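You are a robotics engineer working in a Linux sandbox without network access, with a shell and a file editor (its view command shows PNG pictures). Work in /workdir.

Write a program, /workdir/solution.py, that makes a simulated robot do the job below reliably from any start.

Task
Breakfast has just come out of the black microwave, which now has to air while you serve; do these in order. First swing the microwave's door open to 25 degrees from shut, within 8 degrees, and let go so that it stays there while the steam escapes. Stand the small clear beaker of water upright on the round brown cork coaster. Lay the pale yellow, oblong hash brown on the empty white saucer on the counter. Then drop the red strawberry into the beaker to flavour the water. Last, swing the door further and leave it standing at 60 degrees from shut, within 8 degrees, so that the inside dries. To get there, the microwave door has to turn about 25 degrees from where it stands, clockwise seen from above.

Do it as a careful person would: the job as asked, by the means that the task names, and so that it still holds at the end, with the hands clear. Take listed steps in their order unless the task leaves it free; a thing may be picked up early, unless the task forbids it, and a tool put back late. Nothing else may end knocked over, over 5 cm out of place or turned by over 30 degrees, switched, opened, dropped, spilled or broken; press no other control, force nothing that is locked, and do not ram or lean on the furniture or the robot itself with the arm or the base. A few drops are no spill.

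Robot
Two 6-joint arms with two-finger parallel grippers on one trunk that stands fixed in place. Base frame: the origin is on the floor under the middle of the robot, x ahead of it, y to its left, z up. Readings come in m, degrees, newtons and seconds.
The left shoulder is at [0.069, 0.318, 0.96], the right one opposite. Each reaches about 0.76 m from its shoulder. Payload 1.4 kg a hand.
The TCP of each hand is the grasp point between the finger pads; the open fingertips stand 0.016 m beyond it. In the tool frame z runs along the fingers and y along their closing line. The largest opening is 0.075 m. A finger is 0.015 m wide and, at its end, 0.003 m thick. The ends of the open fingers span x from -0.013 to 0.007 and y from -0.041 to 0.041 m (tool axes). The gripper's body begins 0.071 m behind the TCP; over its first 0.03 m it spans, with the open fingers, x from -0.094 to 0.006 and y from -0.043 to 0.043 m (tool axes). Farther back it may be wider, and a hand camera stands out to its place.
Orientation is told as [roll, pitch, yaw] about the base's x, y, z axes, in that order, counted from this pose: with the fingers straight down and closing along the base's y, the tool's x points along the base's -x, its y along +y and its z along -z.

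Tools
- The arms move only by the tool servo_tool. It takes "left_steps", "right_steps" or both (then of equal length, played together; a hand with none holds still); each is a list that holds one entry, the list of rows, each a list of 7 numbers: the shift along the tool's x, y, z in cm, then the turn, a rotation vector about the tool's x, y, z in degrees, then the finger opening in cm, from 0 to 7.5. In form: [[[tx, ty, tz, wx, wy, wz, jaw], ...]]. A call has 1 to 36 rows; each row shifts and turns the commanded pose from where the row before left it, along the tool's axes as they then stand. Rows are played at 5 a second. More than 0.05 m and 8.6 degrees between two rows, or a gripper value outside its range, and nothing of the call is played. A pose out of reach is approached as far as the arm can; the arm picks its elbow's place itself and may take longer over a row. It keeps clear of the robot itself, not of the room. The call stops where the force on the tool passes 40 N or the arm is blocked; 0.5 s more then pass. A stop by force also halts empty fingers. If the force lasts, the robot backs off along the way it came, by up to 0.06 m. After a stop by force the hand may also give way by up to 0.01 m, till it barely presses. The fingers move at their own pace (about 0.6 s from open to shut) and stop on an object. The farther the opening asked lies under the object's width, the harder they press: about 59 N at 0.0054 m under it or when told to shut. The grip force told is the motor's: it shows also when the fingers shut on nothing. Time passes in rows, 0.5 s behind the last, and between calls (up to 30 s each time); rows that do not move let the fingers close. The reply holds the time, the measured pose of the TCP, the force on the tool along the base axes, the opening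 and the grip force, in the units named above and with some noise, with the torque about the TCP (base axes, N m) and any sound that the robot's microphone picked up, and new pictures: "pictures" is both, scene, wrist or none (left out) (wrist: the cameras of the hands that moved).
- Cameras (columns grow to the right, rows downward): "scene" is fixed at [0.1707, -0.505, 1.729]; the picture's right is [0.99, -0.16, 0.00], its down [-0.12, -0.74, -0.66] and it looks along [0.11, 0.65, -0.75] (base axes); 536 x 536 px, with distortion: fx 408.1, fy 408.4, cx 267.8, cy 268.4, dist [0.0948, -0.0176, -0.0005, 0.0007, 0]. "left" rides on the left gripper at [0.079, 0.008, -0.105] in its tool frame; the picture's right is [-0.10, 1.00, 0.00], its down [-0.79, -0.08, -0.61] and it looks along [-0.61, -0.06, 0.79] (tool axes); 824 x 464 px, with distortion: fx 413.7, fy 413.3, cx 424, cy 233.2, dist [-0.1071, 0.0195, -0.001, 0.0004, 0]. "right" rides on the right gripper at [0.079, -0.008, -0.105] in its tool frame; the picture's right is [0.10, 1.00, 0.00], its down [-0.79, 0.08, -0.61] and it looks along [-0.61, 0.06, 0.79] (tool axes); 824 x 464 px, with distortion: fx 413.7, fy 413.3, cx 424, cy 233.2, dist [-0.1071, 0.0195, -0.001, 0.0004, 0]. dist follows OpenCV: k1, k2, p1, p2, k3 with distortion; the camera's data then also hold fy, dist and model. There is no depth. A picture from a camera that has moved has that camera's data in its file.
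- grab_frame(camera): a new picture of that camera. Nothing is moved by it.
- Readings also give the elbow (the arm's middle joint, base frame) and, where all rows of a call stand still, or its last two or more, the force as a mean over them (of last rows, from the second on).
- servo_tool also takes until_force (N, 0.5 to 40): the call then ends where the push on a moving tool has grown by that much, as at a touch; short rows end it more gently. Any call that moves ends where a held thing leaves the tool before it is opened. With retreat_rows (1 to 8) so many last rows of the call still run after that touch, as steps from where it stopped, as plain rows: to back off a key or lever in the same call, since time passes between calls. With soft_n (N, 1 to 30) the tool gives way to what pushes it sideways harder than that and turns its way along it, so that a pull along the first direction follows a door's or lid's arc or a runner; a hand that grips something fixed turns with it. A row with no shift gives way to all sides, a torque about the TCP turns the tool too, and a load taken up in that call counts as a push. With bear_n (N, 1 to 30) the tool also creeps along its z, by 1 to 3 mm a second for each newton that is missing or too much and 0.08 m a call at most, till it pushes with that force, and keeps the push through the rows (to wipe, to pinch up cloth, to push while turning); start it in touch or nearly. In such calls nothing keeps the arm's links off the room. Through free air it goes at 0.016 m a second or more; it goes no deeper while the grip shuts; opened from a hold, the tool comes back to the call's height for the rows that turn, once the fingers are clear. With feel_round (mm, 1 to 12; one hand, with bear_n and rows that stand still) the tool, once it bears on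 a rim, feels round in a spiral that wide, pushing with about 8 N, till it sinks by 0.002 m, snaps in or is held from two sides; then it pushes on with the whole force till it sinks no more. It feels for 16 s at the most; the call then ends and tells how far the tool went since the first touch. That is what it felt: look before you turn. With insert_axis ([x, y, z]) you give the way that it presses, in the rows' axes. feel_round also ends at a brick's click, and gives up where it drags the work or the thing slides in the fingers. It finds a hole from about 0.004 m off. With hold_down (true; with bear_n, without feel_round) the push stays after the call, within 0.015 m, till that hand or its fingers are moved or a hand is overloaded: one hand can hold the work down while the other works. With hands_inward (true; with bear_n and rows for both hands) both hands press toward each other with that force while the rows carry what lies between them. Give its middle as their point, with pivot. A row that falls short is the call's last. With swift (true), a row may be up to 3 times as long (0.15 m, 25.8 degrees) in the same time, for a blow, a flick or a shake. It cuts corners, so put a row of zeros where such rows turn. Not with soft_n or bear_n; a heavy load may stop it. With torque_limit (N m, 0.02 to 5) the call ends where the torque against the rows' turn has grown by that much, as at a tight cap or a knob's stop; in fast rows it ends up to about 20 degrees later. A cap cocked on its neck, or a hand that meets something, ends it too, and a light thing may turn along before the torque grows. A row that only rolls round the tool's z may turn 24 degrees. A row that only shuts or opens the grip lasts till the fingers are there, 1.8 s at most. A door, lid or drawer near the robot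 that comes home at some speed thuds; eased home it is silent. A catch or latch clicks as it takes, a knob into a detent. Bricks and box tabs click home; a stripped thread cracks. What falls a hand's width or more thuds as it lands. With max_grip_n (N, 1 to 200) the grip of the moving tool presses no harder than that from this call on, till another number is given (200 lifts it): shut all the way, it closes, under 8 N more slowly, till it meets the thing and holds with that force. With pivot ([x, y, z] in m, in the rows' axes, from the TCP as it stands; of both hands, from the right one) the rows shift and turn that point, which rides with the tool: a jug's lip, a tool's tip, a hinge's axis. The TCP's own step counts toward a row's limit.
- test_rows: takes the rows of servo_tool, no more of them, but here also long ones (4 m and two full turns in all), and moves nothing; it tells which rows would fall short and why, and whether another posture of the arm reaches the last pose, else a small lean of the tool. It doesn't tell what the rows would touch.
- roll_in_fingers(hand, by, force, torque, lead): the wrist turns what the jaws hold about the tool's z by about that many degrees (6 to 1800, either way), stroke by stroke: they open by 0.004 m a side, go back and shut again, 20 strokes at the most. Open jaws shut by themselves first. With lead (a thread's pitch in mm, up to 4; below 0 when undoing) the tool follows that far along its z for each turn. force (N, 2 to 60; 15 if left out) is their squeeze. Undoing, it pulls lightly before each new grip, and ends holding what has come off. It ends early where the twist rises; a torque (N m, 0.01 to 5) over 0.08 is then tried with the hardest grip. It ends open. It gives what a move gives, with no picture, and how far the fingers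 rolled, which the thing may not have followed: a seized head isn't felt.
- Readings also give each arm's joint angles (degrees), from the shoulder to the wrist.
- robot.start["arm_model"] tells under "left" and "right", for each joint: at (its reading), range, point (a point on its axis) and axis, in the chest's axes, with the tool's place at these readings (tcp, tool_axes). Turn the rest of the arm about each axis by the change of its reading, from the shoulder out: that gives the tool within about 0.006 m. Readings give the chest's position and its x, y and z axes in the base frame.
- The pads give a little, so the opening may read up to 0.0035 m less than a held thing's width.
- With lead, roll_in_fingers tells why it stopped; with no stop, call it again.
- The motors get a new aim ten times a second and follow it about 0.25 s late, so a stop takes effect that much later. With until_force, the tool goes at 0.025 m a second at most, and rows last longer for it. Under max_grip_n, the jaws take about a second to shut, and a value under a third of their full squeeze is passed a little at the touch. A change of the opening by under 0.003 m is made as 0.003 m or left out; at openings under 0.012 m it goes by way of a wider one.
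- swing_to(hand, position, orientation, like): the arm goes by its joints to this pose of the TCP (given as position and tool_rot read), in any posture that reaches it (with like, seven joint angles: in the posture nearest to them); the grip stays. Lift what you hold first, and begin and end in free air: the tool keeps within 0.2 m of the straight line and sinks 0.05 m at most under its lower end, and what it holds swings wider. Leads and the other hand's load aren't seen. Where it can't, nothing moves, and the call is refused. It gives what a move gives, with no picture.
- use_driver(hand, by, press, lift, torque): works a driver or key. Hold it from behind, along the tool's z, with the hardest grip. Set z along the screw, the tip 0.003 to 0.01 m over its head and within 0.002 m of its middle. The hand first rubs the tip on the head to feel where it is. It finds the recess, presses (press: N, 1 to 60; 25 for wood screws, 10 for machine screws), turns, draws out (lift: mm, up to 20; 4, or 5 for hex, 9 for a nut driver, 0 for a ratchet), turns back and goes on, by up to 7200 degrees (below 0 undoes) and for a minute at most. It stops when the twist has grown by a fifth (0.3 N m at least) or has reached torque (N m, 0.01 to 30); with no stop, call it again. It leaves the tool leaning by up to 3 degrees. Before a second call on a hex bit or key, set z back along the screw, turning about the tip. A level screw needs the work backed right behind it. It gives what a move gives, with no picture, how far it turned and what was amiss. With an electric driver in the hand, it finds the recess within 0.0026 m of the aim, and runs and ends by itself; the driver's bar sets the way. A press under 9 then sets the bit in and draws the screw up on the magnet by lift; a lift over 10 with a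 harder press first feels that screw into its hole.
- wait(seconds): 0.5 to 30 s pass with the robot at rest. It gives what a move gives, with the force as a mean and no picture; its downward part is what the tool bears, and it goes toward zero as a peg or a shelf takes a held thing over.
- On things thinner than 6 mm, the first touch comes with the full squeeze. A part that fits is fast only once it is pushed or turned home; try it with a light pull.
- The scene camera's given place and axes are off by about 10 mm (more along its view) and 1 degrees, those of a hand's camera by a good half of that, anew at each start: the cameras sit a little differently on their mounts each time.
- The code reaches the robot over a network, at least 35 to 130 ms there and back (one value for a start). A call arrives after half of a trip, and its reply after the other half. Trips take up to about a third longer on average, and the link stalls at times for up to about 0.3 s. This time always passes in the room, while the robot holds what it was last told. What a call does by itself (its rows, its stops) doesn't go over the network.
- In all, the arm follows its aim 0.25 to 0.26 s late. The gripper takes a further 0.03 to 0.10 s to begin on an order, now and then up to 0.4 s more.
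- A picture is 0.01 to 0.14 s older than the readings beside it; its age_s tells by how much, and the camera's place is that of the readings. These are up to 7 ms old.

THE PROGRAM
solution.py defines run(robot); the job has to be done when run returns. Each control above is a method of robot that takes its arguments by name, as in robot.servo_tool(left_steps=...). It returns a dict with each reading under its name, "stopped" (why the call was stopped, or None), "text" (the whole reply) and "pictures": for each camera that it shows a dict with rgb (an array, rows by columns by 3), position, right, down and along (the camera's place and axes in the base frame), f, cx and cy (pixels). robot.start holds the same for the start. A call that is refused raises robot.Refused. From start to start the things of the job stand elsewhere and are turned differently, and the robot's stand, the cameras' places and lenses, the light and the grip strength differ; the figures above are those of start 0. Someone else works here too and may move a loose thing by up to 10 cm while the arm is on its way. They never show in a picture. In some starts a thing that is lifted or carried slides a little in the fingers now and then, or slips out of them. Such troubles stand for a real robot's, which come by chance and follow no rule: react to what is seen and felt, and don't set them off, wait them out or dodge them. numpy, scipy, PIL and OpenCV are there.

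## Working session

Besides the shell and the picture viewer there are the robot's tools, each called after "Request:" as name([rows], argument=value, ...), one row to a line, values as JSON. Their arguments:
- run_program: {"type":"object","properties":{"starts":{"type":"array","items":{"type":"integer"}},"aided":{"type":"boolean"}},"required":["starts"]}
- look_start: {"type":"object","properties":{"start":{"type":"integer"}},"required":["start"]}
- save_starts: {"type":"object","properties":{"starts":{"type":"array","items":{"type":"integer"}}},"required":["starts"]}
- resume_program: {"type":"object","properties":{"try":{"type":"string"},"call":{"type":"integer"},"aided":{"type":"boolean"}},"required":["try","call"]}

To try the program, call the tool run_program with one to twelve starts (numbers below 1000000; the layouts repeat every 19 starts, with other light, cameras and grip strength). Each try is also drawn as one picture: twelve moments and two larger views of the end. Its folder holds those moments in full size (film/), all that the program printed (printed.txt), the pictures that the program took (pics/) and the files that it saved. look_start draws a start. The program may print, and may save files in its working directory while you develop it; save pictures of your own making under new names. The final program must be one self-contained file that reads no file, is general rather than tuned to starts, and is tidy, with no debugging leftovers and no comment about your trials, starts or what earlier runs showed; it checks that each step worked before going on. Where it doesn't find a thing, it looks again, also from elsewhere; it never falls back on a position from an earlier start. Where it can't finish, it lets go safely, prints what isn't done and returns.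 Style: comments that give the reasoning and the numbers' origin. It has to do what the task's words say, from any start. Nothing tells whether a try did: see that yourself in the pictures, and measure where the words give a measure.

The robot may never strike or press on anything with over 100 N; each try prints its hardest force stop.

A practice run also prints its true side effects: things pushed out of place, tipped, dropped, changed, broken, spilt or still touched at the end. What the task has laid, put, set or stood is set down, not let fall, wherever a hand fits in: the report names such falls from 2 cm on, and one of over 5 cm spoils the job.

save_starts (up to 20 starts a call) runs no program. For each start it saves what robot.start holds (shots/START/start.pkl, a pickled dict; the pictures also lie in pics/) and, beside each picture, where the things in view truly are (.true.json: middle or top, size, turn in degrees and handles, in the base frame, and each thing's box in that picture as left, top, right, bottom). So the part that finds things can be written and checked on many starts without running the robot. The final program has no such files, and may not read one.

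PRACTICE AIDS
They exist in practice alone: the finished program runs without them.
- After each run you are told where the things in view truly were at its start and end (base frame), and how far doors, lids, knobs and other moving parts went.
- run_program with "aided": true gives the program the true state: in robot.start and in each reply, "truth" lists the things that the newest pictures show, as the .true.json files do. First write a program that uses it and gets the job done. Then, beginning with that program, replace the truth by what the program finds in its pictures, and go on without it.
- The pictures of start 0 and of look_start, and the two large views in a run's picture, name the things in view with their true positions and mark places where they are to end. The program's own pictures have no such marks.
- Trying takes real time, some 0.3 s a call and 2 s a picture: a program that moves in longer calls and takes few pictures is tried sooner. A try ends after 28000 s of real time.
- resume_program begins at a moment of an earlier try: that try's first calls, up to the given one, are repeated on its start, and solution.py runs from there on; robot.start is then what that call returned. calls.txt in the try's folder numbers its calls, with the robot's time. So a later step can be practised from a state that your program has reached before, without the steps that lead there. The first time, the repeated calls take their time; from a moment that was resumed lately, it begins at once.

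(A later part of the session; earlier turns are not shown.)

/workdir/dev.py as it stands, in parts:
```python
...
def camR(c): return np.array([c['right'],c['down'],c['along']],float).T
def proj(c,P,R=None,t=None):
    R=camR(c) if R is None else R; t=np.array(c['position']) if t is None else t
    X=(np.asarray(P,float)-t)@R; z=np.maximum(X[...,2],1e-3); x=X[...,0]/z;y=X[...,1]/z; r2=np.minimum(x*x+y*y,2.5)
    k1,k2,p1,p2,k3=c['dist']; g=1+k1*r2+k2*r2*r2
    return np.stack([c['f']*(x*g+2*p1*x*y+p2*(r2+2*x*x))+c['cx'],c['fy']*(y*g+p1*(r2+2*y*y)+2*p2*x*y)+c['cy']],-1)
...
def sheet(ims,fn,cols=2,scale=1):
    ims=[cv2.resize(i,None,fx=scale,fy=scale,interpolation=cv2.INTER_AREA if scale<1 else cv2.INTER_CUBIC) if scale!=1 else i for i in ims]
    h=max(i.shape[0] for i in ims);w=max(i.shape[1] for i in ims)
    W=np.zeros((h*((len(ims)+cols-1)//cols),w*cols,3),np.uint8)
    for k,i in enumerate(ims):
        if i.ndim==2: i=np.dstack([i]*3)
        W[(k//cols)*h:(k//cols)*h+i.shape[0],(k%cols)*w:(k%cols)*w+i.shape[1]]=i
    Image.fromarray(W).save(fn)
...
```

Request:
run_program(starts=[0,7,10,13], aided=true)

```text
start 0: the program ran to its end; ended at 52 s after 23 calls; force stops 0; side effects: none; picture: runs/003_start0/film.png
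truly, at the start (base frame, m): microwave door middle [0.493, 0.626, 1.006], turned to -0.0 degrees (shut 0.0, open 100.0); water beaker middle [0.429, -0.019, 0.89], turned -106.0 degrees; cork coaster middle [0.36, 0.124, 0.853], turned -176.0 degrees; hash brown middle [0.453, 0.154, 0.858], turned 3.0 degrees; side saucer middle [0.397, 0.317, 0.863], turned -88.0 degrees; strawberry middle [0.53, -0.042, 0.865], turned 39.0 degrees; funnel middle [0.611, -0.273, 0.97], turned -90.0 degrees; toothpick canister middle [0.385, 0.865, 0.925], turned -90.0 degrees; microwave stop button middle [0.477, 0.399, 0.901], slid to -0.0 (shut 0.0, open 0.002); microwave start button middle [0.477, 0.355, 0.901], slid to -0.0 (shut 0.0, open 0.002); microwave time dial middle [0.468, 0.377, 1.012], turned to 0.0 degrees (shut 0.0, open 330.0); serving board middle [0.689, -0.184, 0.97], turned -90.0 degrees; serving board middle [0.689, -0.152, 0.963], turned -90.0 degrees; jute shopping bag middle [0.414, -0.68, 0.805], turned -90.0 degrees; board rack middle [0.689, -0.104, 0.915], turned -90.0 degrees; serving board middle [0.689, -0.12, 0.985], turned -90.0 degrees
truly, at the end (base frame, m): microwave door middle [0.493, 0.626, 1.006], turned to -0.0 degrees (shut 0.0, open 100.0); water beaker middle [0.429, -0.019, 0.89], turned -106.0 degrees; cork coaster middle [0.36, 0.124, 0.853], turned -176.0 degrees; hash brown middle [0.453, 0.154, 0.858], turned 3.0 degrees; side saucer middle [0.397, 0.317, 0.863], turned -88.0 degrees; strawberry middle [0.53, -0.042, 0.865], turned 39.0 degrees; microwave time dial middle [0.468, 0.377, 1.012], turned to 0.0 degrees (shut 0.0, open 330.0); microwave stop button middle [0.477, 0.399, 0.901], slid to -0.0 (shut 0.0,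 open 0.002); microwave start button middle [0.477, 0.355, 0.901], slid to -0.0 (shut 0.0, open 0.002); stone coaster middle [0.567, 0.065, 0.91], turned -90.0 degrees; stone coaster middle [0.568, 0.065, 0.899], turned -90.0 degrees; stone coaster middle [0.567, 0.067, 0.888], turned -90.0 degrees; funnel middle [0.611, -0.273, 0.97], turned -90.0 degrees; stone coaster middle [0.567, 0.067, 0.877], turned -90.0 degrees; stone coaster middle [0.568, 0.064, 0.866], turned -90.0 degrees; stone coaster middle [0.57, 0.064, 0.855], turned -90.0 degrees
truly, parts that move: microwave door turns from 0 (shut) to 100 (open) degrees: -0 at the start, -0 to -0 on the way, -0 at the end; microwave stop button slides from 0 (shut) to 2 (open) mm: -0 at the start, -0 to -0 on the way, -0 at the end; microwave start button slides from 0 (shut) to 2 (open) mm: -0 at the start, -0 to -0 on the way, -0 at the end; microwave time dial turns from 0 (shut) to 330 (open) degrees: 0 at the start, 0 to 0 on the way, 0 at the end
8.3 cmd [0.33 0.   1.  ] err mm [ 0.8  0.9 -2.2] deg [0.4 0.4 0.4] F [3.0, -3.0, 1.7] gap 0.0751 0.0 q [48.2, 11.2, 0.0, 90.3, 49.0, 91.7, 3.1] None
look left t 20.8 cmd [0.36 0.14 0.98] err mm [-0.9 -0.2  2. ] deg [ 0.2 -0.5 -0.7] F [-4.5, 1.4, -2.1] gap 0.0751 0.0 q [25.3, 23.6, 0.0, 75.4, 80.6, 90.4, 24.5] None
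look left t 24.6 cmd [0.4  0.2  0.98] err mm [ 1.1 -0.2 -2.1] deg [0.4 0.5 0.3] F [3.4, -1.7, 0.0] gap 0.0751 0.0 q [23.8, 9.2, 0.0, 96.0, 60.6, 92.6, -61.3] None
look left t 29.8 cmd [0.36 0.15 0.98] err mm [ 1.   0.1 -2.4] deg [ 0.7  0.6 -0.7] F [4.0, -1.7, 1.6] gap 0.0751 0.1 q [19.4, 9.3, 0.0, 95.2, 66.4, 89.4, 63.7] None
look left t 32.6 cmd [0.27 0.2  1.06] err mm [ 1.2 -0.9 -3.7] deg [-0.2  0.4  0.3] F [2.0, -0.1, -1.2] gap 0.0751 0.0 q [24.7, -6.8, 0.0, 92.4, 83.1, 92.8, 14.9] None
look left t 34.8 cmd [0.25 0.36 1.05] err mm [ 1.  -0.3  1.6] deg [ 0.2  0.2 -0.1] F [0.9, -0.6, 1.7] gap 0.0751 0.0 q [-17.9, -30.8, 0.0, 112.4, 68.5, 88.7, -2.7] None
park left t 36.2 cmd [0.2  0.4  1.05] err mm [ 0.3 -0.1 -1.7] deg [ 0.3 -0.2 -0.2] F [0.1, -2.2, -2.9] gap 0.0751 0.1 q [-36.3, -27.7, 0.0, 109.2, 78.5, 86.2, -10.9] None
look right t 38.1 cmd [ 0.27 -0.15  1.06] err mm [-1.4 -3.5 -0.7] deg [ 0.1  0.  -0.1] F [-2.1, -1.8, -2.8] gap 0.0751 0.2 q [34.5, -2.4, 0.0, 87.7, 83.1, 92.9, 14.4] None
look right t 40.1 cmd [0.27 0.   1.06] err mm [-1.3 -3.9  0.7] deg [0.  0.1 0. ] F [-3.7, -5.8, -5.9] gap 0.0751 0.1 q [55.8, 15.2, 0.0, 68.3, 78.5, 98.4, 24.5] None
look right t 41.9 cmd [0.27 0.   1.06] err mm [-0.5 -2.1  1.2] deg [0.3 0.1 0.3] F [-2.4, -6.3, -5.9] gap 0.0751 0.0 q [56.8, 19.2, 0.0, 62.2, 87.1, 106.3, 54.9] None
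look right t 44.1 cmd [ 0.32 -0.08  1.  ] err mm [ 0.9 -0.6  0.2] deg [-0.  -0.5 -0.4] F [1.7, 2.4, 2.0] gap 0.0751 0.0 q [40.0, 15.5, 0.0, 81.4, 72.8, 91.2, 5.2] None
look right t 45.7 cmd [0.32 0.02 1.  ] err mm [-0.4 -3.1  2.2] deg [ 0.4 -0.1 -0.5] F [-1.6, -3.2, -1.5] gap 0.0751 0.1 q [50.7, 16.6, 0.0, 81.4, 56.6, 90.3, 1.2] None
look right t 47.9 cmd [ 0.3  -0.15  1.  ] err mm [2.3 1.7 1.1] deg [ 0.1 -0.2 -0.3] F [1.8, 1.9, 2.5] gap 0.0751 0.1 q [32.5, -15.0, 0.0, 115.2, 49.7, 91.4, 2.4] None
look right t 50.2 cmd [ 0.36 -0.05  0.99] err mm [ 0.3 -2.7  1.4] deg [-0.1 -0.5  0.3] F [-3.4, -2.7, -2.0] gap 0.0751 0.0 q [34.5, 18.4, 0.0, 80.7, 65.6, 88.9, 44.3] None
look right t 52.4 cmd [ 0.27 -0.15  1.06] err mm [ 4.1  2.2 -0.9] deg [ 0.7 -0.1 -0.4] F [2.6, 1.2, 2.5] gap 0.0751 0.1 q [34.6, -1.2, 0.0, 86.6, 82.6, 92.6, 14.8] None

start 7: the program ran to its end; ended at 52 s after 23 calls; force stops 0; side effects: none; picture: runs/003_start7/film.png
truly, at the start (base frame, m): microwave door middle [0.493, 0.626, 1.006], turned to 0.0 degrees (shut 0.0, open 100.0); water beaker middle [0.473, -0.03, 0.89], turned 78.0 degrees; cork coaster middle [0.376, 0.162, 0.853], turned -179.0 degrees; hash brown middle [0.513, 0.189, 0.858], turned 85.0 degrees; side saucer middle [0.395, 0.318, 0.863], turned -108.0 degrees; strawberry middle [0.505, 0.082, 0.865], turned 34.0 degrees; microwave start button middle [0.477, 0.355, 0.901], slid to -0.0 (shut 0.0, open 0.002); microwave stop button middle [0.477, 0.399, 0.901], slid to -0.0 (shut 0.0, open 0.002); microwave time dial middle [0.468, 0.377, 1.012], turned to 0.0 degrees (shut 0.0, open 330.0); funnel middle [0.658, -0.273, 0.97], turned -90.0 degrees; saucer middle [0.675, 0.22, 0.863], turned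 -80.0 degrees; stone coaster middle [0.614, 0.067, 0.888], turned -90.0 degrees; stone coaster middle [0.614, 0.067, 0.877], turned -90.0 degrees; stone coaster middle [0.614, 0.065, 0.91], turned -90.0 degrees; stone coaster middle [0.615, 0.065, 0.899], turned -90.0 degrees; stone coaster middle [0.615, 0.064, 0.866], turned -90.0 degrees
truly, at the end (base frame, m): microwave door middle [0.493, 0.626, 1.006], turned to 0.0 degrees (shut 0.0, open 100.0); water beaker middle [0.473, -0.03, 0.89], turned 78.0 degrees; cork coaster middle [0.376, 0.162, 0.853], turned -179.0 degrees; hash brown middle [0.513, 0.189, 0.858], turned 85.0 degrees; side saucer middle [0.395, 0.318, 0.863], turned -108.0 degrees; strawberry middle [0.505, 0.082, 0.865], turned 34.0 degrees; microwave time dial middle [0.468, 0.377, 1.012], turned to 0.0 degrees (shut 0.0, open 330.0); microwave stop button middle [0.477, 0.399, 0.901], slid to -0.0 (shut 0.0, open 0.002); microwave start button middle [0.477, 0.355, 0.901], slid to -0.0 (shut 0.0, open 0.002); kettle lid middle [-0.225, 0.4, 1.06], turned -90.0 degrees; stove kettle middle [-0.237, 0.39, 1.034], turned -140.0 degrees; stone coaster middle [0.614, 0.065, 0.91], turned -90.0 degrees; stone coaster middle [0.615, 0.065, 0.899], turned -90.0 degrees; stone coaster middle [0.614, 0.067, 0.888], turned -90.0 degrees; funnel middle [0.658, -0.273, 0.97], turned -90.0 degrees; stone coaster middle [0.614, 0.067, 0.877], turned -90.0 degrees
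truly, parts that move: microwave door turns from 0 (shut) to 100 (open) degrees: 0 at the start, 0 to 0 on the way, 0 at the end; microwave start button slides from 0 (shut) to 2 (open) mm: -0 at the start, -0 to -0 on the way, -0 at the end; microwave stop button slides from 0 (shut) to 2 (open) mm: -0 at the start, -0 to -0 on the way, -0 at the end; microwave time dial turns from 0 (shut) to 330 (open) degrees: 0 at the start, 0 to 0 on the way, 0 at the end
cmd [0.33 0.   1.  ] err mm [ 0.4  0.2 -0.8] deg [0.2 0.7 0.3] F [2.7, -2.0, 2.3] gap 0.0749 0.1 q [48.1, 11.4, 0.0, 89.8, 49.5, 91.3, 3.1] None
look left t 19.5 cmd [0.36 0.14 0.98] err mm [-1.1  0.9  1.7] deg [ 0.1 -0.3 -0.4] F [-0.5, 0.5, -0.7] gap 0.0749 0.1 q [25.1, 23.7, 0.0, 75.5, 80.7, 90.3, 24.7] None
look left t 23.3 cmd [0.4  0.2  0.98] err mm [ 0.7  0.  -2.6] deg [0.4 0.3 0.1] F [4.7, -1.9, 1.5] gap 0.0749 0.1 q [23.8, 9.0, 0.0, 96.4, 60.2, 92.5, -61.5] None
look left t 28.5 cmd [0.36 0.15 0.98] err mm [ 1.5 -0.7 -1.8] deg [ 0.4  0.2 -0.3] F [3.9, -2.0, 1.9] gap 0.0749 0.0 q [19.5, 8.9, 0.0, 95.5, 65.9, 89.4, 64.2] None
look left t 31.4 cmd [0.27 0.2  1.06] err mm [ 2.  -0.3 -2.5] deg [-0.   0.4  0.3] F [-0.4, 0.7, -2.3] gap 0.0749 0.0 q [24.7, -6.5, 0.0, 91.9, 83.4, 92.9, 14.6] None
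look left t 33.6 cmd [0.25 0.36 1.05] err mm [-0.7  0.   1.6] deg [0.3 0.4 0.2] F [1.3, -0.4, 1.9] gap 0.0749 0.2 q [-17.9, -31.0, 0.0, 112.5, 68.8, 88.9, -2.5] None
park left t 35.0 cmd [0.2  0.4  1.05] err mm [ 0.8  1.1 -1.6] deg [ 0.1 -0.1  0.4] F [-0.6, -1.3, -2.0] gap 0.0749 0.1 q [-36.5, -27.3, 0.0, 109.0, 78.6, 86.3, -10.5] None
look right t 37.0 cmd [ 0.27 -0.15  1.06] err mm [-1.9 -1.4 -1.5] deg [ 0.3 -0.1 -0.3] F [-2.5, -2.4, -3.9] gap 0.0749 0.0 q [34.9, -2.5, 0.0, 88.0, 82.7, 93.0, 14.9] None
look right t 39.0 cmd [0.27 0.   1.06] err mm [-0.8 -2.8  0.2] deg [-0.1  0.4  0.1] F [-2.4, -5.0, -4.1] gap 0.0749 0.1 q [55.8, 15.7, 0.0, 67.7, 78.8, 98.3, 24.4] None
look right t 40.8 cmd [0.27 0.   1.06] err mm [-0.3 -1.   1.5] deg [0.5 0.  0.4] F [-1.6, -5.2, -3.1] gap 0.0749 0.1 q [56.9, 19.2, 0.0, 62.1, 86.9, 106.3, 54.9] None
look right t 43.0 cmd [ 0.32 -0.08  1.  ] err mm [ 0.4  1.2 -0.1] deg [ 0.  -0.2 -0.3] F [1.1, 1.5, 2.6] gap 0.0749 0.0 q [40.1, 15.8, 0.0, 81.0, 73.0, 91.0, 5.3] None
look right t 44.7 cmd [0.32 0.02 1.  ] err mm [ 0.  -2.3  0.4] deg [-0.1  0.1 -0.7] F [-1.9, -3.0, -1.2] gap 0.0749 0.0 q [50.8, 17.2, 0.0, 81.0, 56.9, 90.6, 1.4] None
look right t 46.9 cmd [ 0.3  -0.15  1.  ] err mm [ 1.1 -0.2  1.2] deg [ 0.1 -0.3 -0.4] F [0.8, 2.3, 2.6] gap 0.0749 0.2 q [32.3, -15.5, 0.0, 115.5, 49.8, 91.4, 2.3] None
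look right t 49.3 cmd [ 0.36 -0.05  0.99] err mm [ 0.7 -2.4  1.9] deg [-0.1 -0.6  0.2] F [-3.9, -2.9, -2.3] gap 0.0749 0.0 q [34.5, 18.4, 0.0, 80.7, 65.5, 88.9, 44.4] None
look right t 51.5 cmd [ 0.27 -0.15  1.06] err mm [ 1.7  3.2 -0.9] deg [ 0.5 -0.  -0.4] F [1.7, 0.5, 1.5] gap 0.0749 0.0 q [35.1, -1.3, 0.0, 86.8, 82.7, 92.8, 15.3] None

start 10: the program ran to its end; ended at 52 s after 23 calls; force stops 0; side effects: none; picture: runs/003_start10/film.png
truly, at the start (base frame, m): microwave door middle [0.493, 0.626, 1.006], turned to 0.0 degrees (shut 0.0, open 100.0); water beaker middle [0.407, -0.109, 0.89], turned -153.0 degrees; cork coaster middle [0.362, 0.167, 0.853], turned -101.0 degrees; hash brown middle [0.498, 0.088, 0.858], turned -84.0 degrees; side saucer middle [0.418, 0.335, 0.863], turned 95.0 degrees; strawberry middle [0.396, 0.001, 0.865], turned 154.0 degrees; toothpick canister middle [0.385, 0.865, 0.925], turned -90.0 degrees; funnel middle [0.633, -0.257, 0.97], turned -90.0 degrees; microwave stop button middle [0.477, 0.399, 0.901], slid to -0.0 (shut 0.0, open 0.002); microwave start button middle [0.477, 0.355, 0.901], slid to -0.0 (shut 0.0, open 0.002); microwave time dial middle [0.468, 0.377, 1.012], turned to 0.0 degrees (shut 0.0, open 330.0); jute shopping bag middle [0.414, -0.68, 0.805], turned -90.0 degrees; serving board middle [0.71, -0.168, 0.97], turned -90.0 degrees; serving board middle [0.71, -0.136, 0.963], turned -90.0 degrees
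truly, at the end (base frame, m): microwave door middle [0.493, 0.626, 1.006], turned to 0.0 degrees (shut 0.0, open 100.0); water beaker middle [0.407, -0.109, 0.89], turned -153.0 degrees; cork coaster middle [0.362, 0.167, 0.853], turned -101.0 degrees; hash brown middle [0.498, 0.088, 0.858], turned -84.0 degrees; side saucer middle [0.418, 0.335, 0.863], turned 95.0 degrees; strawberry middle [0.396, 0.001, 0.865], turned 154.0 degrees; microwave time dial middle [0.468, 0.377, 1.012], turned to 0.0 degrees (shut 0.0, open 330.0); microwave stop button middle [0.477, 0.399, 0.901], slid to -0.0 (shut 0.0, open 0.002); microwave start button middle [0.477, 0.355, 0.901], slid to -0.0 (shut 0.0, open 0.002); funnel middle [0.633, -0.257, 0.97], turned -90.0 degrees; stone coaster middle [0.588, 0.081, 0.91], turned -90.0 degrees; stone coaster middle [0.589, 0.081, 0.899], turned -90.0 degrees; kettle lid middle [-0.225, 0.4, 1.06], turned -90.0 degrees; stone coaster middle [0.588, 0.083, 0.888], turned -90.0 degrees; stove kettle middle [-0.237, 0.39, 1.034], turned -140.0 degrees; stone coaster middle [0.588, 0.083, 0.877], turned -90.0 degrees
truly, parts that move: microwave door turns from 0 (shut) to 100 (open) degrees: 0 at the start, 0 to 0 on the way, 0 at the end; microwave stop button slides from 0 (shut) to 2 (open) mm: -0 at the start, -0 to -0 on the way, -0 at the end; microwave start button slides from 0 (shut) to 2 (open) mm: -0 at the start, -0 to -0 on the way, -0 at the end; microwave time dial turns from 0 (shut) to 330 (open) degrees: 0 at the start, 0 to 0 on the way, 0 at the end; front right burner knob turns from 0 (shut) to 160 (open) degrees: 0 at the start, 0 to 0 on the way, 0 at the end
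e
look left t 18.1 cmd [0.33 0.   1.  ] err mm [ 2.8  1.6 -1.1] deg [0.5 0.2 0.6] F [3.2, -3.3, 2.3] gap 0.075 0.1 q [48.1, 11.5, 0.0, 89.7, 49.4, 92.0, 3.1] None
look left t 20.7 cmd [0.36 0.14 0.98] err mm [0.2 0.6 1.8] deg [ 0.1 -0.4 -0.6] F [-5.6, 2.1, -2.2] gap 0.075 0.0 q [25.0, 23.8, 0.0, 75.2, 80.7, 90.2, 24.5] None
look left t 24.5 cmd [0.4  0.2  0.98] err mm [ 0.3 -0.9 -1.4] deg [ 0.6  0.3 -0.1] F [3.4, -2.1, 1.1] gap 0.075 0.0 q [24.0, 8.9, 0.0, 96.2, 60.5, 92.7, -61.5] None
look left t 29.7 cmd [0.36 0.15 0.98] err mm [ 0.9 -0.3 -1.9] deg [ 0.4  0.3 -0.7] F [1.4, -0.6, 0.5] gap 0.075 0.2 q [19.4, 9.0, 0.0, 95.5, 66.1, 89.2, 63.7] None
look left t 32.4 cmd [0.27 0.2  1.06] err mm [ 0.2  0.1 -2.4] deg [0.  0.7 0.5] F [-0.2, 1.3, -2.8] gap 0.075 0.1 q [24.6, -6.7, 0.0, 92.0, 83.7, 92.8, 14.9] None
look left t 34.6 cmd [0.25 0.36 1.05] err mm [-1.4  0.   0. ] deg [ 0.3  0.1 -0.2] F [2.0, -1.4, 2.4] gap 0.075 0.1 q [-18.1, -31.5, 0.0, 113.2, 68.4, 88.7, -3.0] None
park left t 36.0 cmd [0.2  0.4  1.05] err mm [ 1.4 -1.3  0.1] deg [ 0.3  0.  -0.3] F [-0.5, -2.4, -1.8] gap 0.075 0.2 q [-35.6, -27.4, 0.0, 108.6, 78.9, 86.5, -10.4] None
look right t 37.9 cmd [ 0.27 -0.15  1.06] err mm [ 0.2 -1.  -1. ] deg [ 0.2 -0.2 -0.4] F [-1.7, -2.3, -3.3] gap 0.075 0.0 q [34.8, -2.1, 0.0, 87.4, 82.8, 93.1, 15.0] None
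look right t 39.9 cmd [0.27 0.   1.06] err mm [-2.5 -2.5 -0.3] deg [0.1 0.2 0.1] F [-2.1, -3.9, -3.9] gap 0.075 0.2 q [56.1, 15.1, 0.0, 68.6, 78.2, 98.4, 24.7] None
look right t 41.9 cmd [0.27 0.   1.06] err mm [-0.6 -1.2  1.5] deg [ 0.2 -0.  -0. ] F [-3.2, -8.1, -7.2] gap 0.075 0.0 q [57.0, 19.5, 0.0, 61.8, 87.4, 106.5, 55.4] None
look right t 44.0 cmd [ 0.32 -0.08  1.  ] err mm [0.8 1.5 1. ] deg [-0.  -0.1  0.1] F [-0.5, 0.7, 0.4] gap 0.075 0.1 q [40.2, 16.0, 0.0, 80.5, 73.4, 91.0, 5.0] None
look right t 45.6 cmd [0.32 0.02 1.  ] err mm [-1.  -1.9  2.3] deg [ 0.2 -0.2 -0.4] F [-1.2, -2.3, -0.5] gap 0.075 0.1 q [50.9, 16.8, 0.0, 81.1, 56.8, 90.5, 1.2] None
look right t 47.8 cmd [ 0.3  -0.15  1.  ] err mm [ 0.9  2.6 -0.8] deg [ 0.  0. -0.] F [-0.4, 0.2, 0.9] gap 0.075 0.1 q [32.9, -15.1, 0.0, 115.6, 49.5, 91.5, 2.4] None
look right t 50.1 cmd [ 0.36 -0.05  0.99] err mm [ 0.3 -0.9  1.1] deg [ 0.  -0.4  0.1] F [-4.0, -2.8, -1.6] gap 0.075 0.0 q [34.6, 18.6, 0.0, 80.5, 65.6, 88.8, 44.7] None
look right t 52.3 cmd [ 0.27 -0.15  1.06] err mm [ 2.6  0.8 -0.2] deg [ 0.2  0.2 -0.2] F [4.9, 2.5, 5.0] gap 0.075 0.0 q [34.7, -1.1, 0.0, 86.4, 83.1, 92.8, 14.7] None

start 13: the program ran to its end; ended at 51 s after 23 calls; force stops 0; side effects: none; picture: runs/003_start13/film.png
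truly, at the start (base frame, m): microwave door middle [0.493, 0.626, 1.006], turned to 0.0 degrees (shut 0.0, open 100.0); water beaker middle [0.466, -0.064, 0.89], turned 164.0 degrees; cork coaster middle [0.357, 0.0, 0.853], turned 103.0 degrees; hash brown middle [0.541, 0.18, 0.858], turned -90.0 degrees; side saucer middle [0.395, 0.274, 0.863], turned -10.0 degrees; strawberry middle [0.431, 0.094, 0.865], turned -26.0 degrees; microwave stop button middle [0.477, 0.399, 0.901], slid to -0.0 (shut 0.0, open 0.002); microwave time dial middle [0.468, 0.377, 1.012], turned to 0.0 degrees (shut 0.0, open 330.0); saucer middle [0.676, 0.22, 0.863], turned -80.0 degrees; stone coaster middle [0.614, 0.067, 0.888], turned -90.0 degrees; stone coaster middle [0.614, 0.067, 0.877], turned -90.0 degrees; stone coaster middle [0.614, 0.065, 0.91], turned -90.0 degrees; stone coaster middle [0.615, 0.065, 0.899], turned -90.0 degrees; stone coaster middle [0.615, 0.064, 0.866], turned -90.0 degrees; stone coaster middle [0.617, 0.064, 0.855], turned -90.0 degrees; coffee dripper middle [0.681, 0.218, 0.946], turned -20.0 degrees
truly, at the end (base frame, m): microwave door middle [0.493, 0.626, 1.006], turned to 0.0 degrees (shut 0.0, open 100.0); water beaker middle [0.466, -0.064, 0.89], turned 164.0 degrees; cork coaster middle [0.357, 0.0, 0.853], turned 103.0 degrees; hash brown middle [0.541, 0.18, 0.858], turned -90.0 degrees; side saucer middle [0.395, 0.274, 0.863], turned -10.0 degrees; strawberry middle [0.431, 0.094, 0.865], turned -26.0 degrees; microwave time dial middle [0.468, 0.377, 1.012], turned to 0.0 degrees (shut 0.0, open 330.0); microwave stop button middle [0.477, 0.399, 0.901], slid to -0.0 (shut 0.0, open 0.002); microwave start button middle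 [0.477, 0.355, 0.901], slid to -0.0 (shut 0.0, open 0.002); kettle lid middle [-0.225, 0.4, 1.06], turned -90.0 degrees; stove kettle middle [-0.237, 0.39, 1.034], turned -140.0 degrees; stone coaster middle [0.614, 0.065, 0.91], turned -90.0 degrees; stone coaster middle [0.615, 0.065, 0.899], turned -90.0 degrees; funnel middle [0.658, -0.273, 0.97], turned -90.0 degrees; stone coaster middle [0.614, 0.067, 0.888], turned -90.0 degrees; stone coaster middle [0.614, 0.067, 0.877], turned -90.0 degrees
truly, parts that move: microwave door turns from 0 (shut) to 100 (open) degrees: 0 at the start, 0 to 0 on the way, 0 at the end; microwave stop button slides from 0 (shut) to 2 (open) mm: -0 at the start, -0 to -0 on the way, -0 at the end; microwave time dial turns from 0 (shut) to 330 (open) degrees: 0 at the start, 0 to 0 on the way, 0 at the end; microwave start button slides from 0 (shut) to 2 (open) mm: -0 at the start, -0 to -0 on the way, -0 at the end
t 16.6 cmd [0.33 0.   1.  ] err mm [ 0.7  0.4 -3.1] deg [0.3 0.7 0.4] F [5.1, -4.8, 3.1] gap 0.0751 0.1 q [48.1, 11.5, 0.0, 90.2, 49.1, 91.4, 3.2] None
look left t 19.2 cmd [0.36 0.14 0.98] err mm [-0.5  1.1  0.8] deg [ 0.1 -0.4 -0.4] F [-5.6, 1.8, -2.1] gap 0.0751 0.1 q [25.0, 23.5, 0.0, 75.8, 80.3, 90.3, 24.6] None
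look left t 23.0 cmd [0.4  0.2  0.98] err mm [ 0.1 -0.8 -1.5] deg [0.6 0.4 0.3] F [2.3, -2.5, 0.8] gap 0.0751 0.1 q [24.1, 9.1, 0.0, 96.1, 60.6, 92.8, -61.1] None
look left t 28.2 cmd [0.36 0.15 0.98] err mm [ 1.4 -0.1 -2.1] deg [ 0.4  0.4 -0.4] F [3.4, -0.9, 1.3] gap 0.0751 0.1 q [19.3, 9.1, 0.0, 95.4, 66.1, 89.2, 64.0] None
look left t 31.0 cmd [0.27 0.2  1.06] err mm [ 0.7  0.5 -3.7] deg [-0.1  0.5  0.3] F [0.1, 0.9, -2.0] gap 0.0751 0.1 q [24.5, -6.9, 0.0, 92.5, 83.2, 92.7, 14.6] None
look left t 33.2 cmd [0.25 0.36 1.05] err mm [-1.1 -0.3  1.1] deg [0.1 0.3 0.1] F [1.3, -1.4, 2.8] gap 0.0751 0.1 q [-18.0, -31.0, 0.0, 112.5, 68.8, 88.7, -2.6] None
park left t 34.6 cmd [0.2  0.4  1.05] err mm [-0.1 -0.3 -0.4] deg [ 0.3  0.1 -0.2] F [0.1, -2.8, -2.3] gap 0.0751 0.0 q [-36.3, -27.4, 0.0, 108.7, 79.0, 86.3, -10.9] None
look right t 36.5 cmd [ 0.27 -0.15  1.06] err mm [ 0.  -0.3 -1.1] deg [ 0.1  0.  -0.3] F [-2.3, -2.5, -3.1] gap 0.0751 0.1 q [35.0, -1.9, 0.0, 87.3, 83.0, 93.1, 15.0] None
look right t 38.5 cmd [0.27 0.   1.06] err mm [-1.5 -3.6  0.3] deg [0.2 0.2 0.2] F [-0.1, -2.0, -0.5] gap 0.0751 0.1 q [55.8, 15.0, 0.0, 68.7, 78.2, 98.3, 24.4] None
look right t 40.3 cmd [0.27 0.   1.06] err mm [-0.1 -0.9  0.7] deg [0.7 0.2 0.2] F [-1.8, -4.0, -3.5] gap 0.0751 0.1 q [56.7, 19.1, 0.0, 62.5, 86.6, 106.1, 54.9] None
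look right t 42.5 cmd [ 0.32 -0.08  1.  ] err mm [-0.9  0.9  4.9] deg [ 0.3 -0.5 -0.1] F [-0.3, 0.4, 1.9] gap 0.0751 0.1 q [40.3, 15.3, 0.0, 80.6, 73.5, 91.0, 5.2] None
look right t 44.1 cmd [0.32 0.02 1.  ] err mm [ 0.1 -1.3  1.2] deg [ 0.   0.  -0.5] F [3.0, 3.0, 1.6] gap 0.0751 0.1 q [50.9, 17.3, 0.0, 80.6, 57.0, 90.6, 1.3] None
look right t 46.3 cmd [ 0.3  -0.15  1.  ] err mm [-0.2  1.3 -1.1] deg [-0.1  0.   0.1] F [0.8, 0.8, 1.1] gap 0.0751 0.1 q [32.8, -15.3, 0.0, 115.8, 49.6, 91.4, 2.3] None
look right t 48.7 cmd [ 0.36 -0.05  0.99] err mm [-0.8 -2.3  0.5] deg [ 0.  -0.8 -0.2] F [-5.4, -5.4, -2.8] gap 0.0751 0.0 q [34.6, 17.8, 0.0, 81.7, 64.8, 89.1, 44.9] None
look right t 50.9 cmd [ 0.27 -0.15  1.06] err mm [ 0.7  3.7 -0.5] deg [ 0.7  0.  -0.4] F [4.3, 2.2, 4.1] gap 0.0751 0.0 q [35.2, -1.5, 0.0, 86.7, 82.8, 92.6, 15.3] None
```

```bash
cd /workdir
python3 -c "
from dev import *
ims=[]
for s in (0,7,10,13):
    L=pickle.load(open(f'runs/003_start{s}/log.pkl','rb'))
    a=[r['pictures'][c[0]]['rgb'] for tag,c,r in L if tag=='look']
    ims+=[a[i] for i in (2,11,14)]
sheet(ims,'v/a.png',3,0.66)
"
```

```text
(no output)
```

View /workdir/v/a.png

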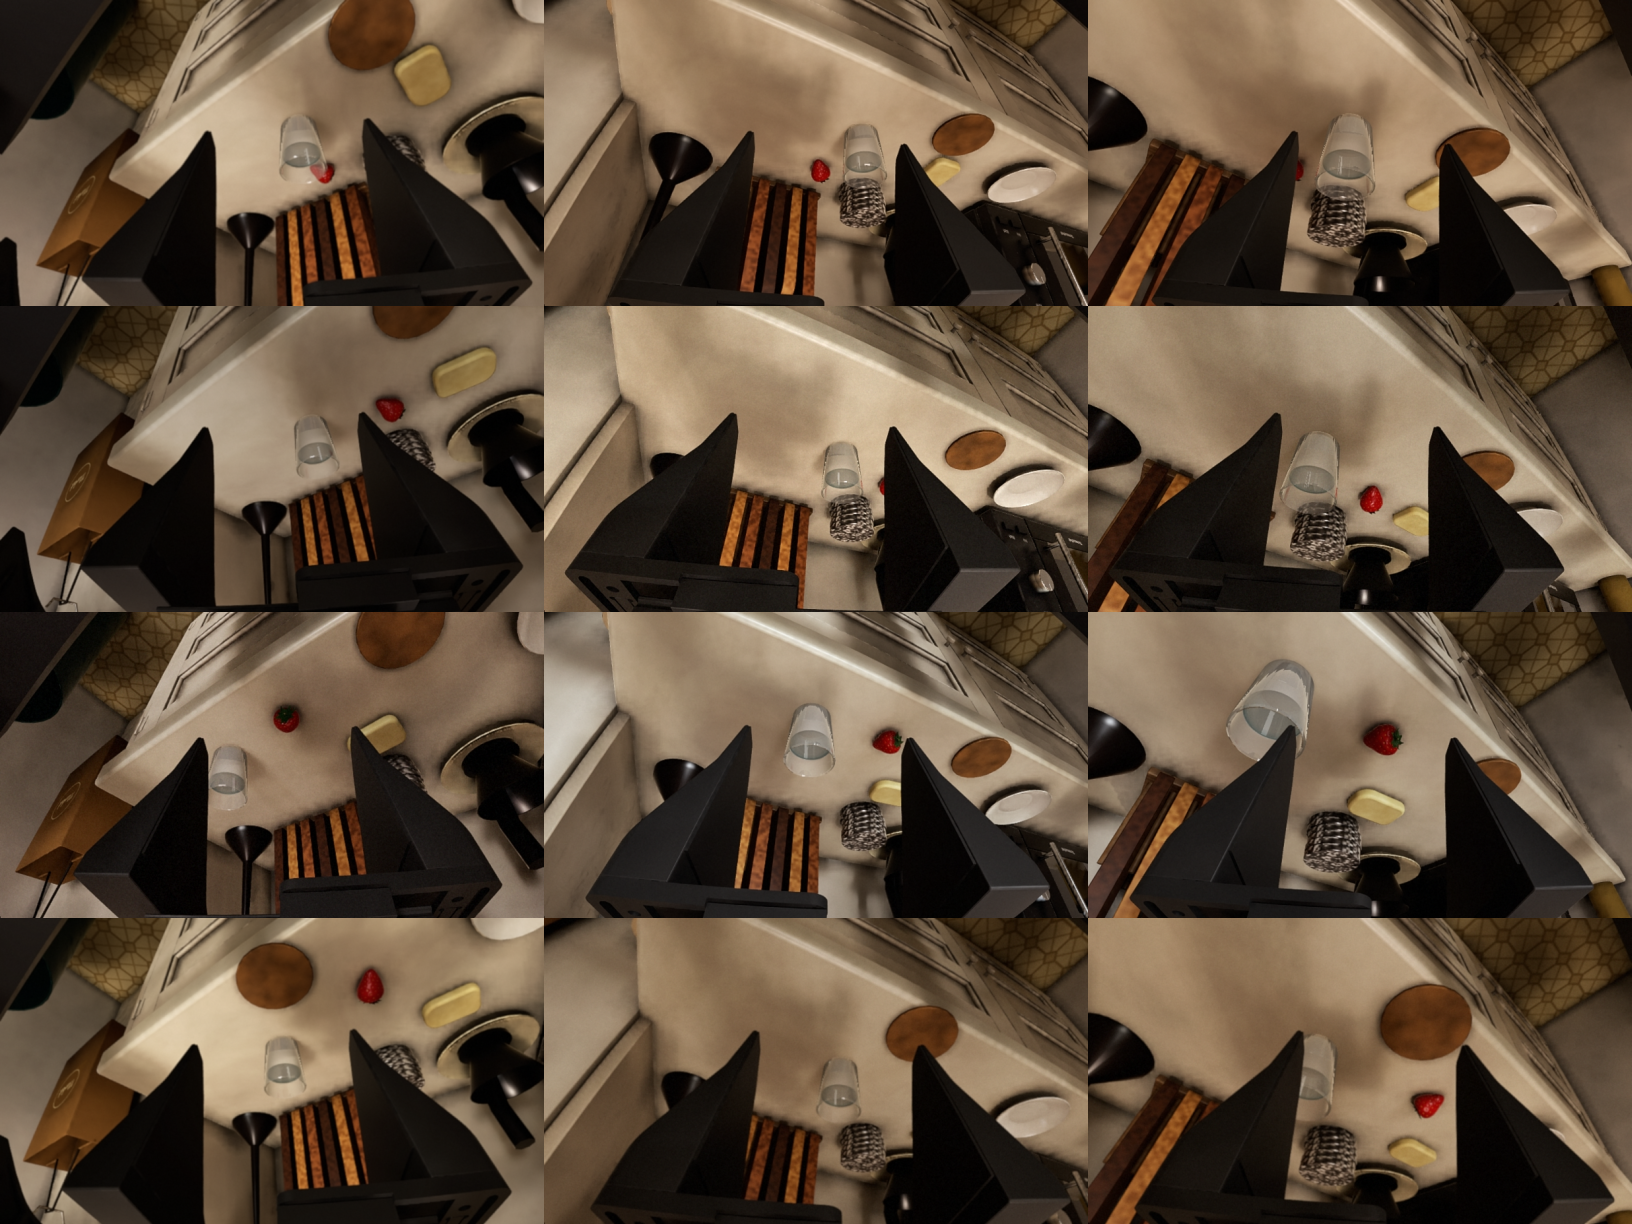

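```bash
cd /workdir; cat > col.py <<'E'
from dev import *
def chroma(c):
    im=cv2.GaussianBlur(c['rgb'].astype(np.float32),(0,0),1.2)
    l=np.log(im+8)
    g=np.stack(np.meshgrid(np.arange(.32,.55,.01),np.arange(-.25,.45,.01),[.85]),-1).reshape(-1,3)
    g=g[((g-c['position'])@camR(c))[:,2]>0.05]
    uv=proj(c,g).astype(int);ok=(uv[:,0]>=0)&(uv[:,0]<im.shape[1])&(uv[:,1]>=0)&(uv[:,1]<im.shape[0])
    s=l[uv[ok,1],uv[ok,0]];s=s[s[:,1]>np.log(70)]
    ref=np.median(s,0)
    d=l-ref
    return np.dstack([d[...,1],d[...,0]-d[...,1],d[...,2]-d[...,1]])
if __name__=='__main__':
  ims=[]
  for s,i in ((0,2),(7,14),(10,6),(13,11)):
    L=pickle.load(open(f'runs/003_start{s}/log.pkl','rb'))
    a=[r['pictures'][c[0]] for tag,c,r in L if tag=='look']
    f=chroma(a[i])
    ims+=[a[i]['rgb'],np.clip(128+f[...,1]*600,0,255).astype('uint8'),np.clip(128+f[...,2]*600,0,255).astype('uint8')]
  sheet(ims,'v/a.png',3,0.66)
E
python3 col.py
```

```text
(no output)
```

View /workdir/v/a.png

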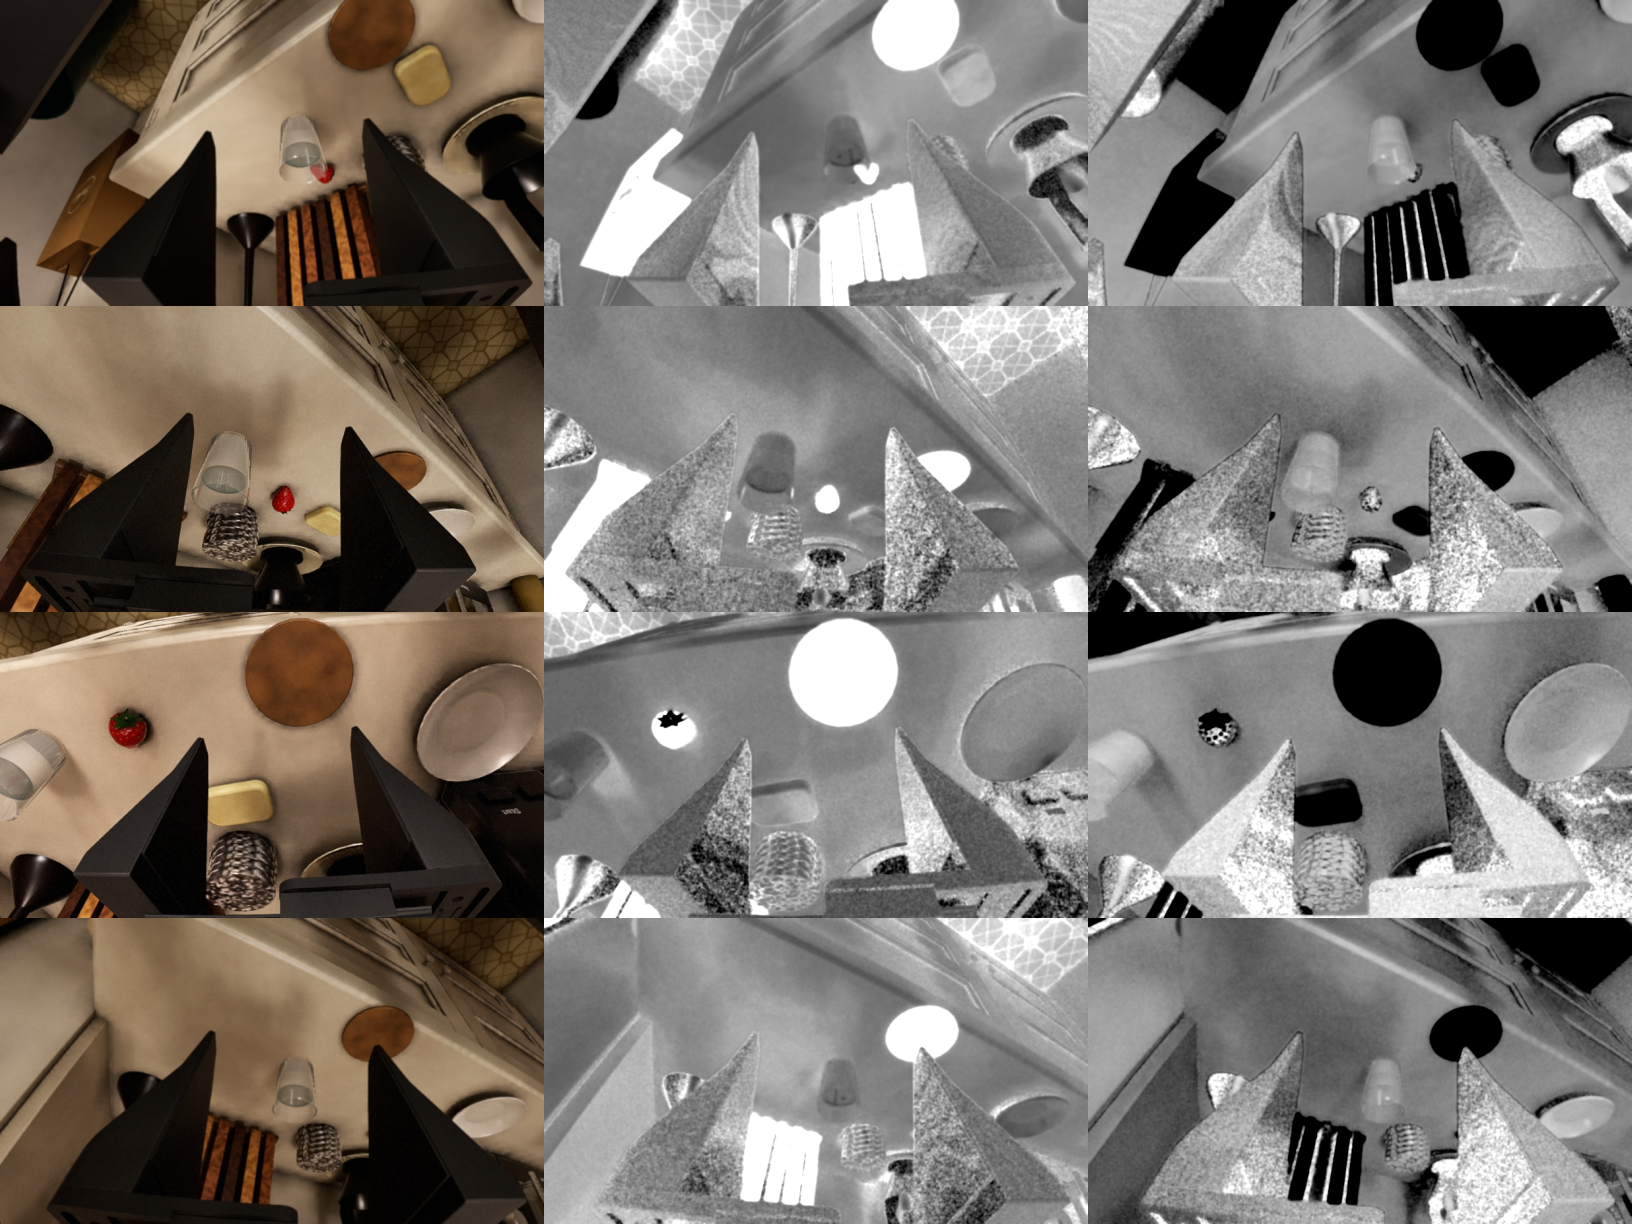

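```bash
cd /workdir; python3 -c "
from dev import *
L=pickle.load(open('runs/002_start2/log.pkl','rb'))
a=[r['pictures']['right'] for tag,c,r in L if tag=='jaw']
ims=[]
for c,g in zip(a,(.05,.025,0,.075)):
    im=(255*(c['rgb']/255)**.5).astype('uint8')
    ims.append(im)
c=a[3];im=ims[3]
z=[cv2.resize(im[150:300,250:380],None,fx=3,fy=3,interpolation=cv2.INTER_CUBIC),cv2.resize(im[160:310,490:630],None,fx=3,fy=3,interpolation=cv2.INTER_CUBIC)]
sheet([ims[3],ims[1],ims[2],np.hstack(z)],'v/a.png',2)
"
```

```text
(no output)
```

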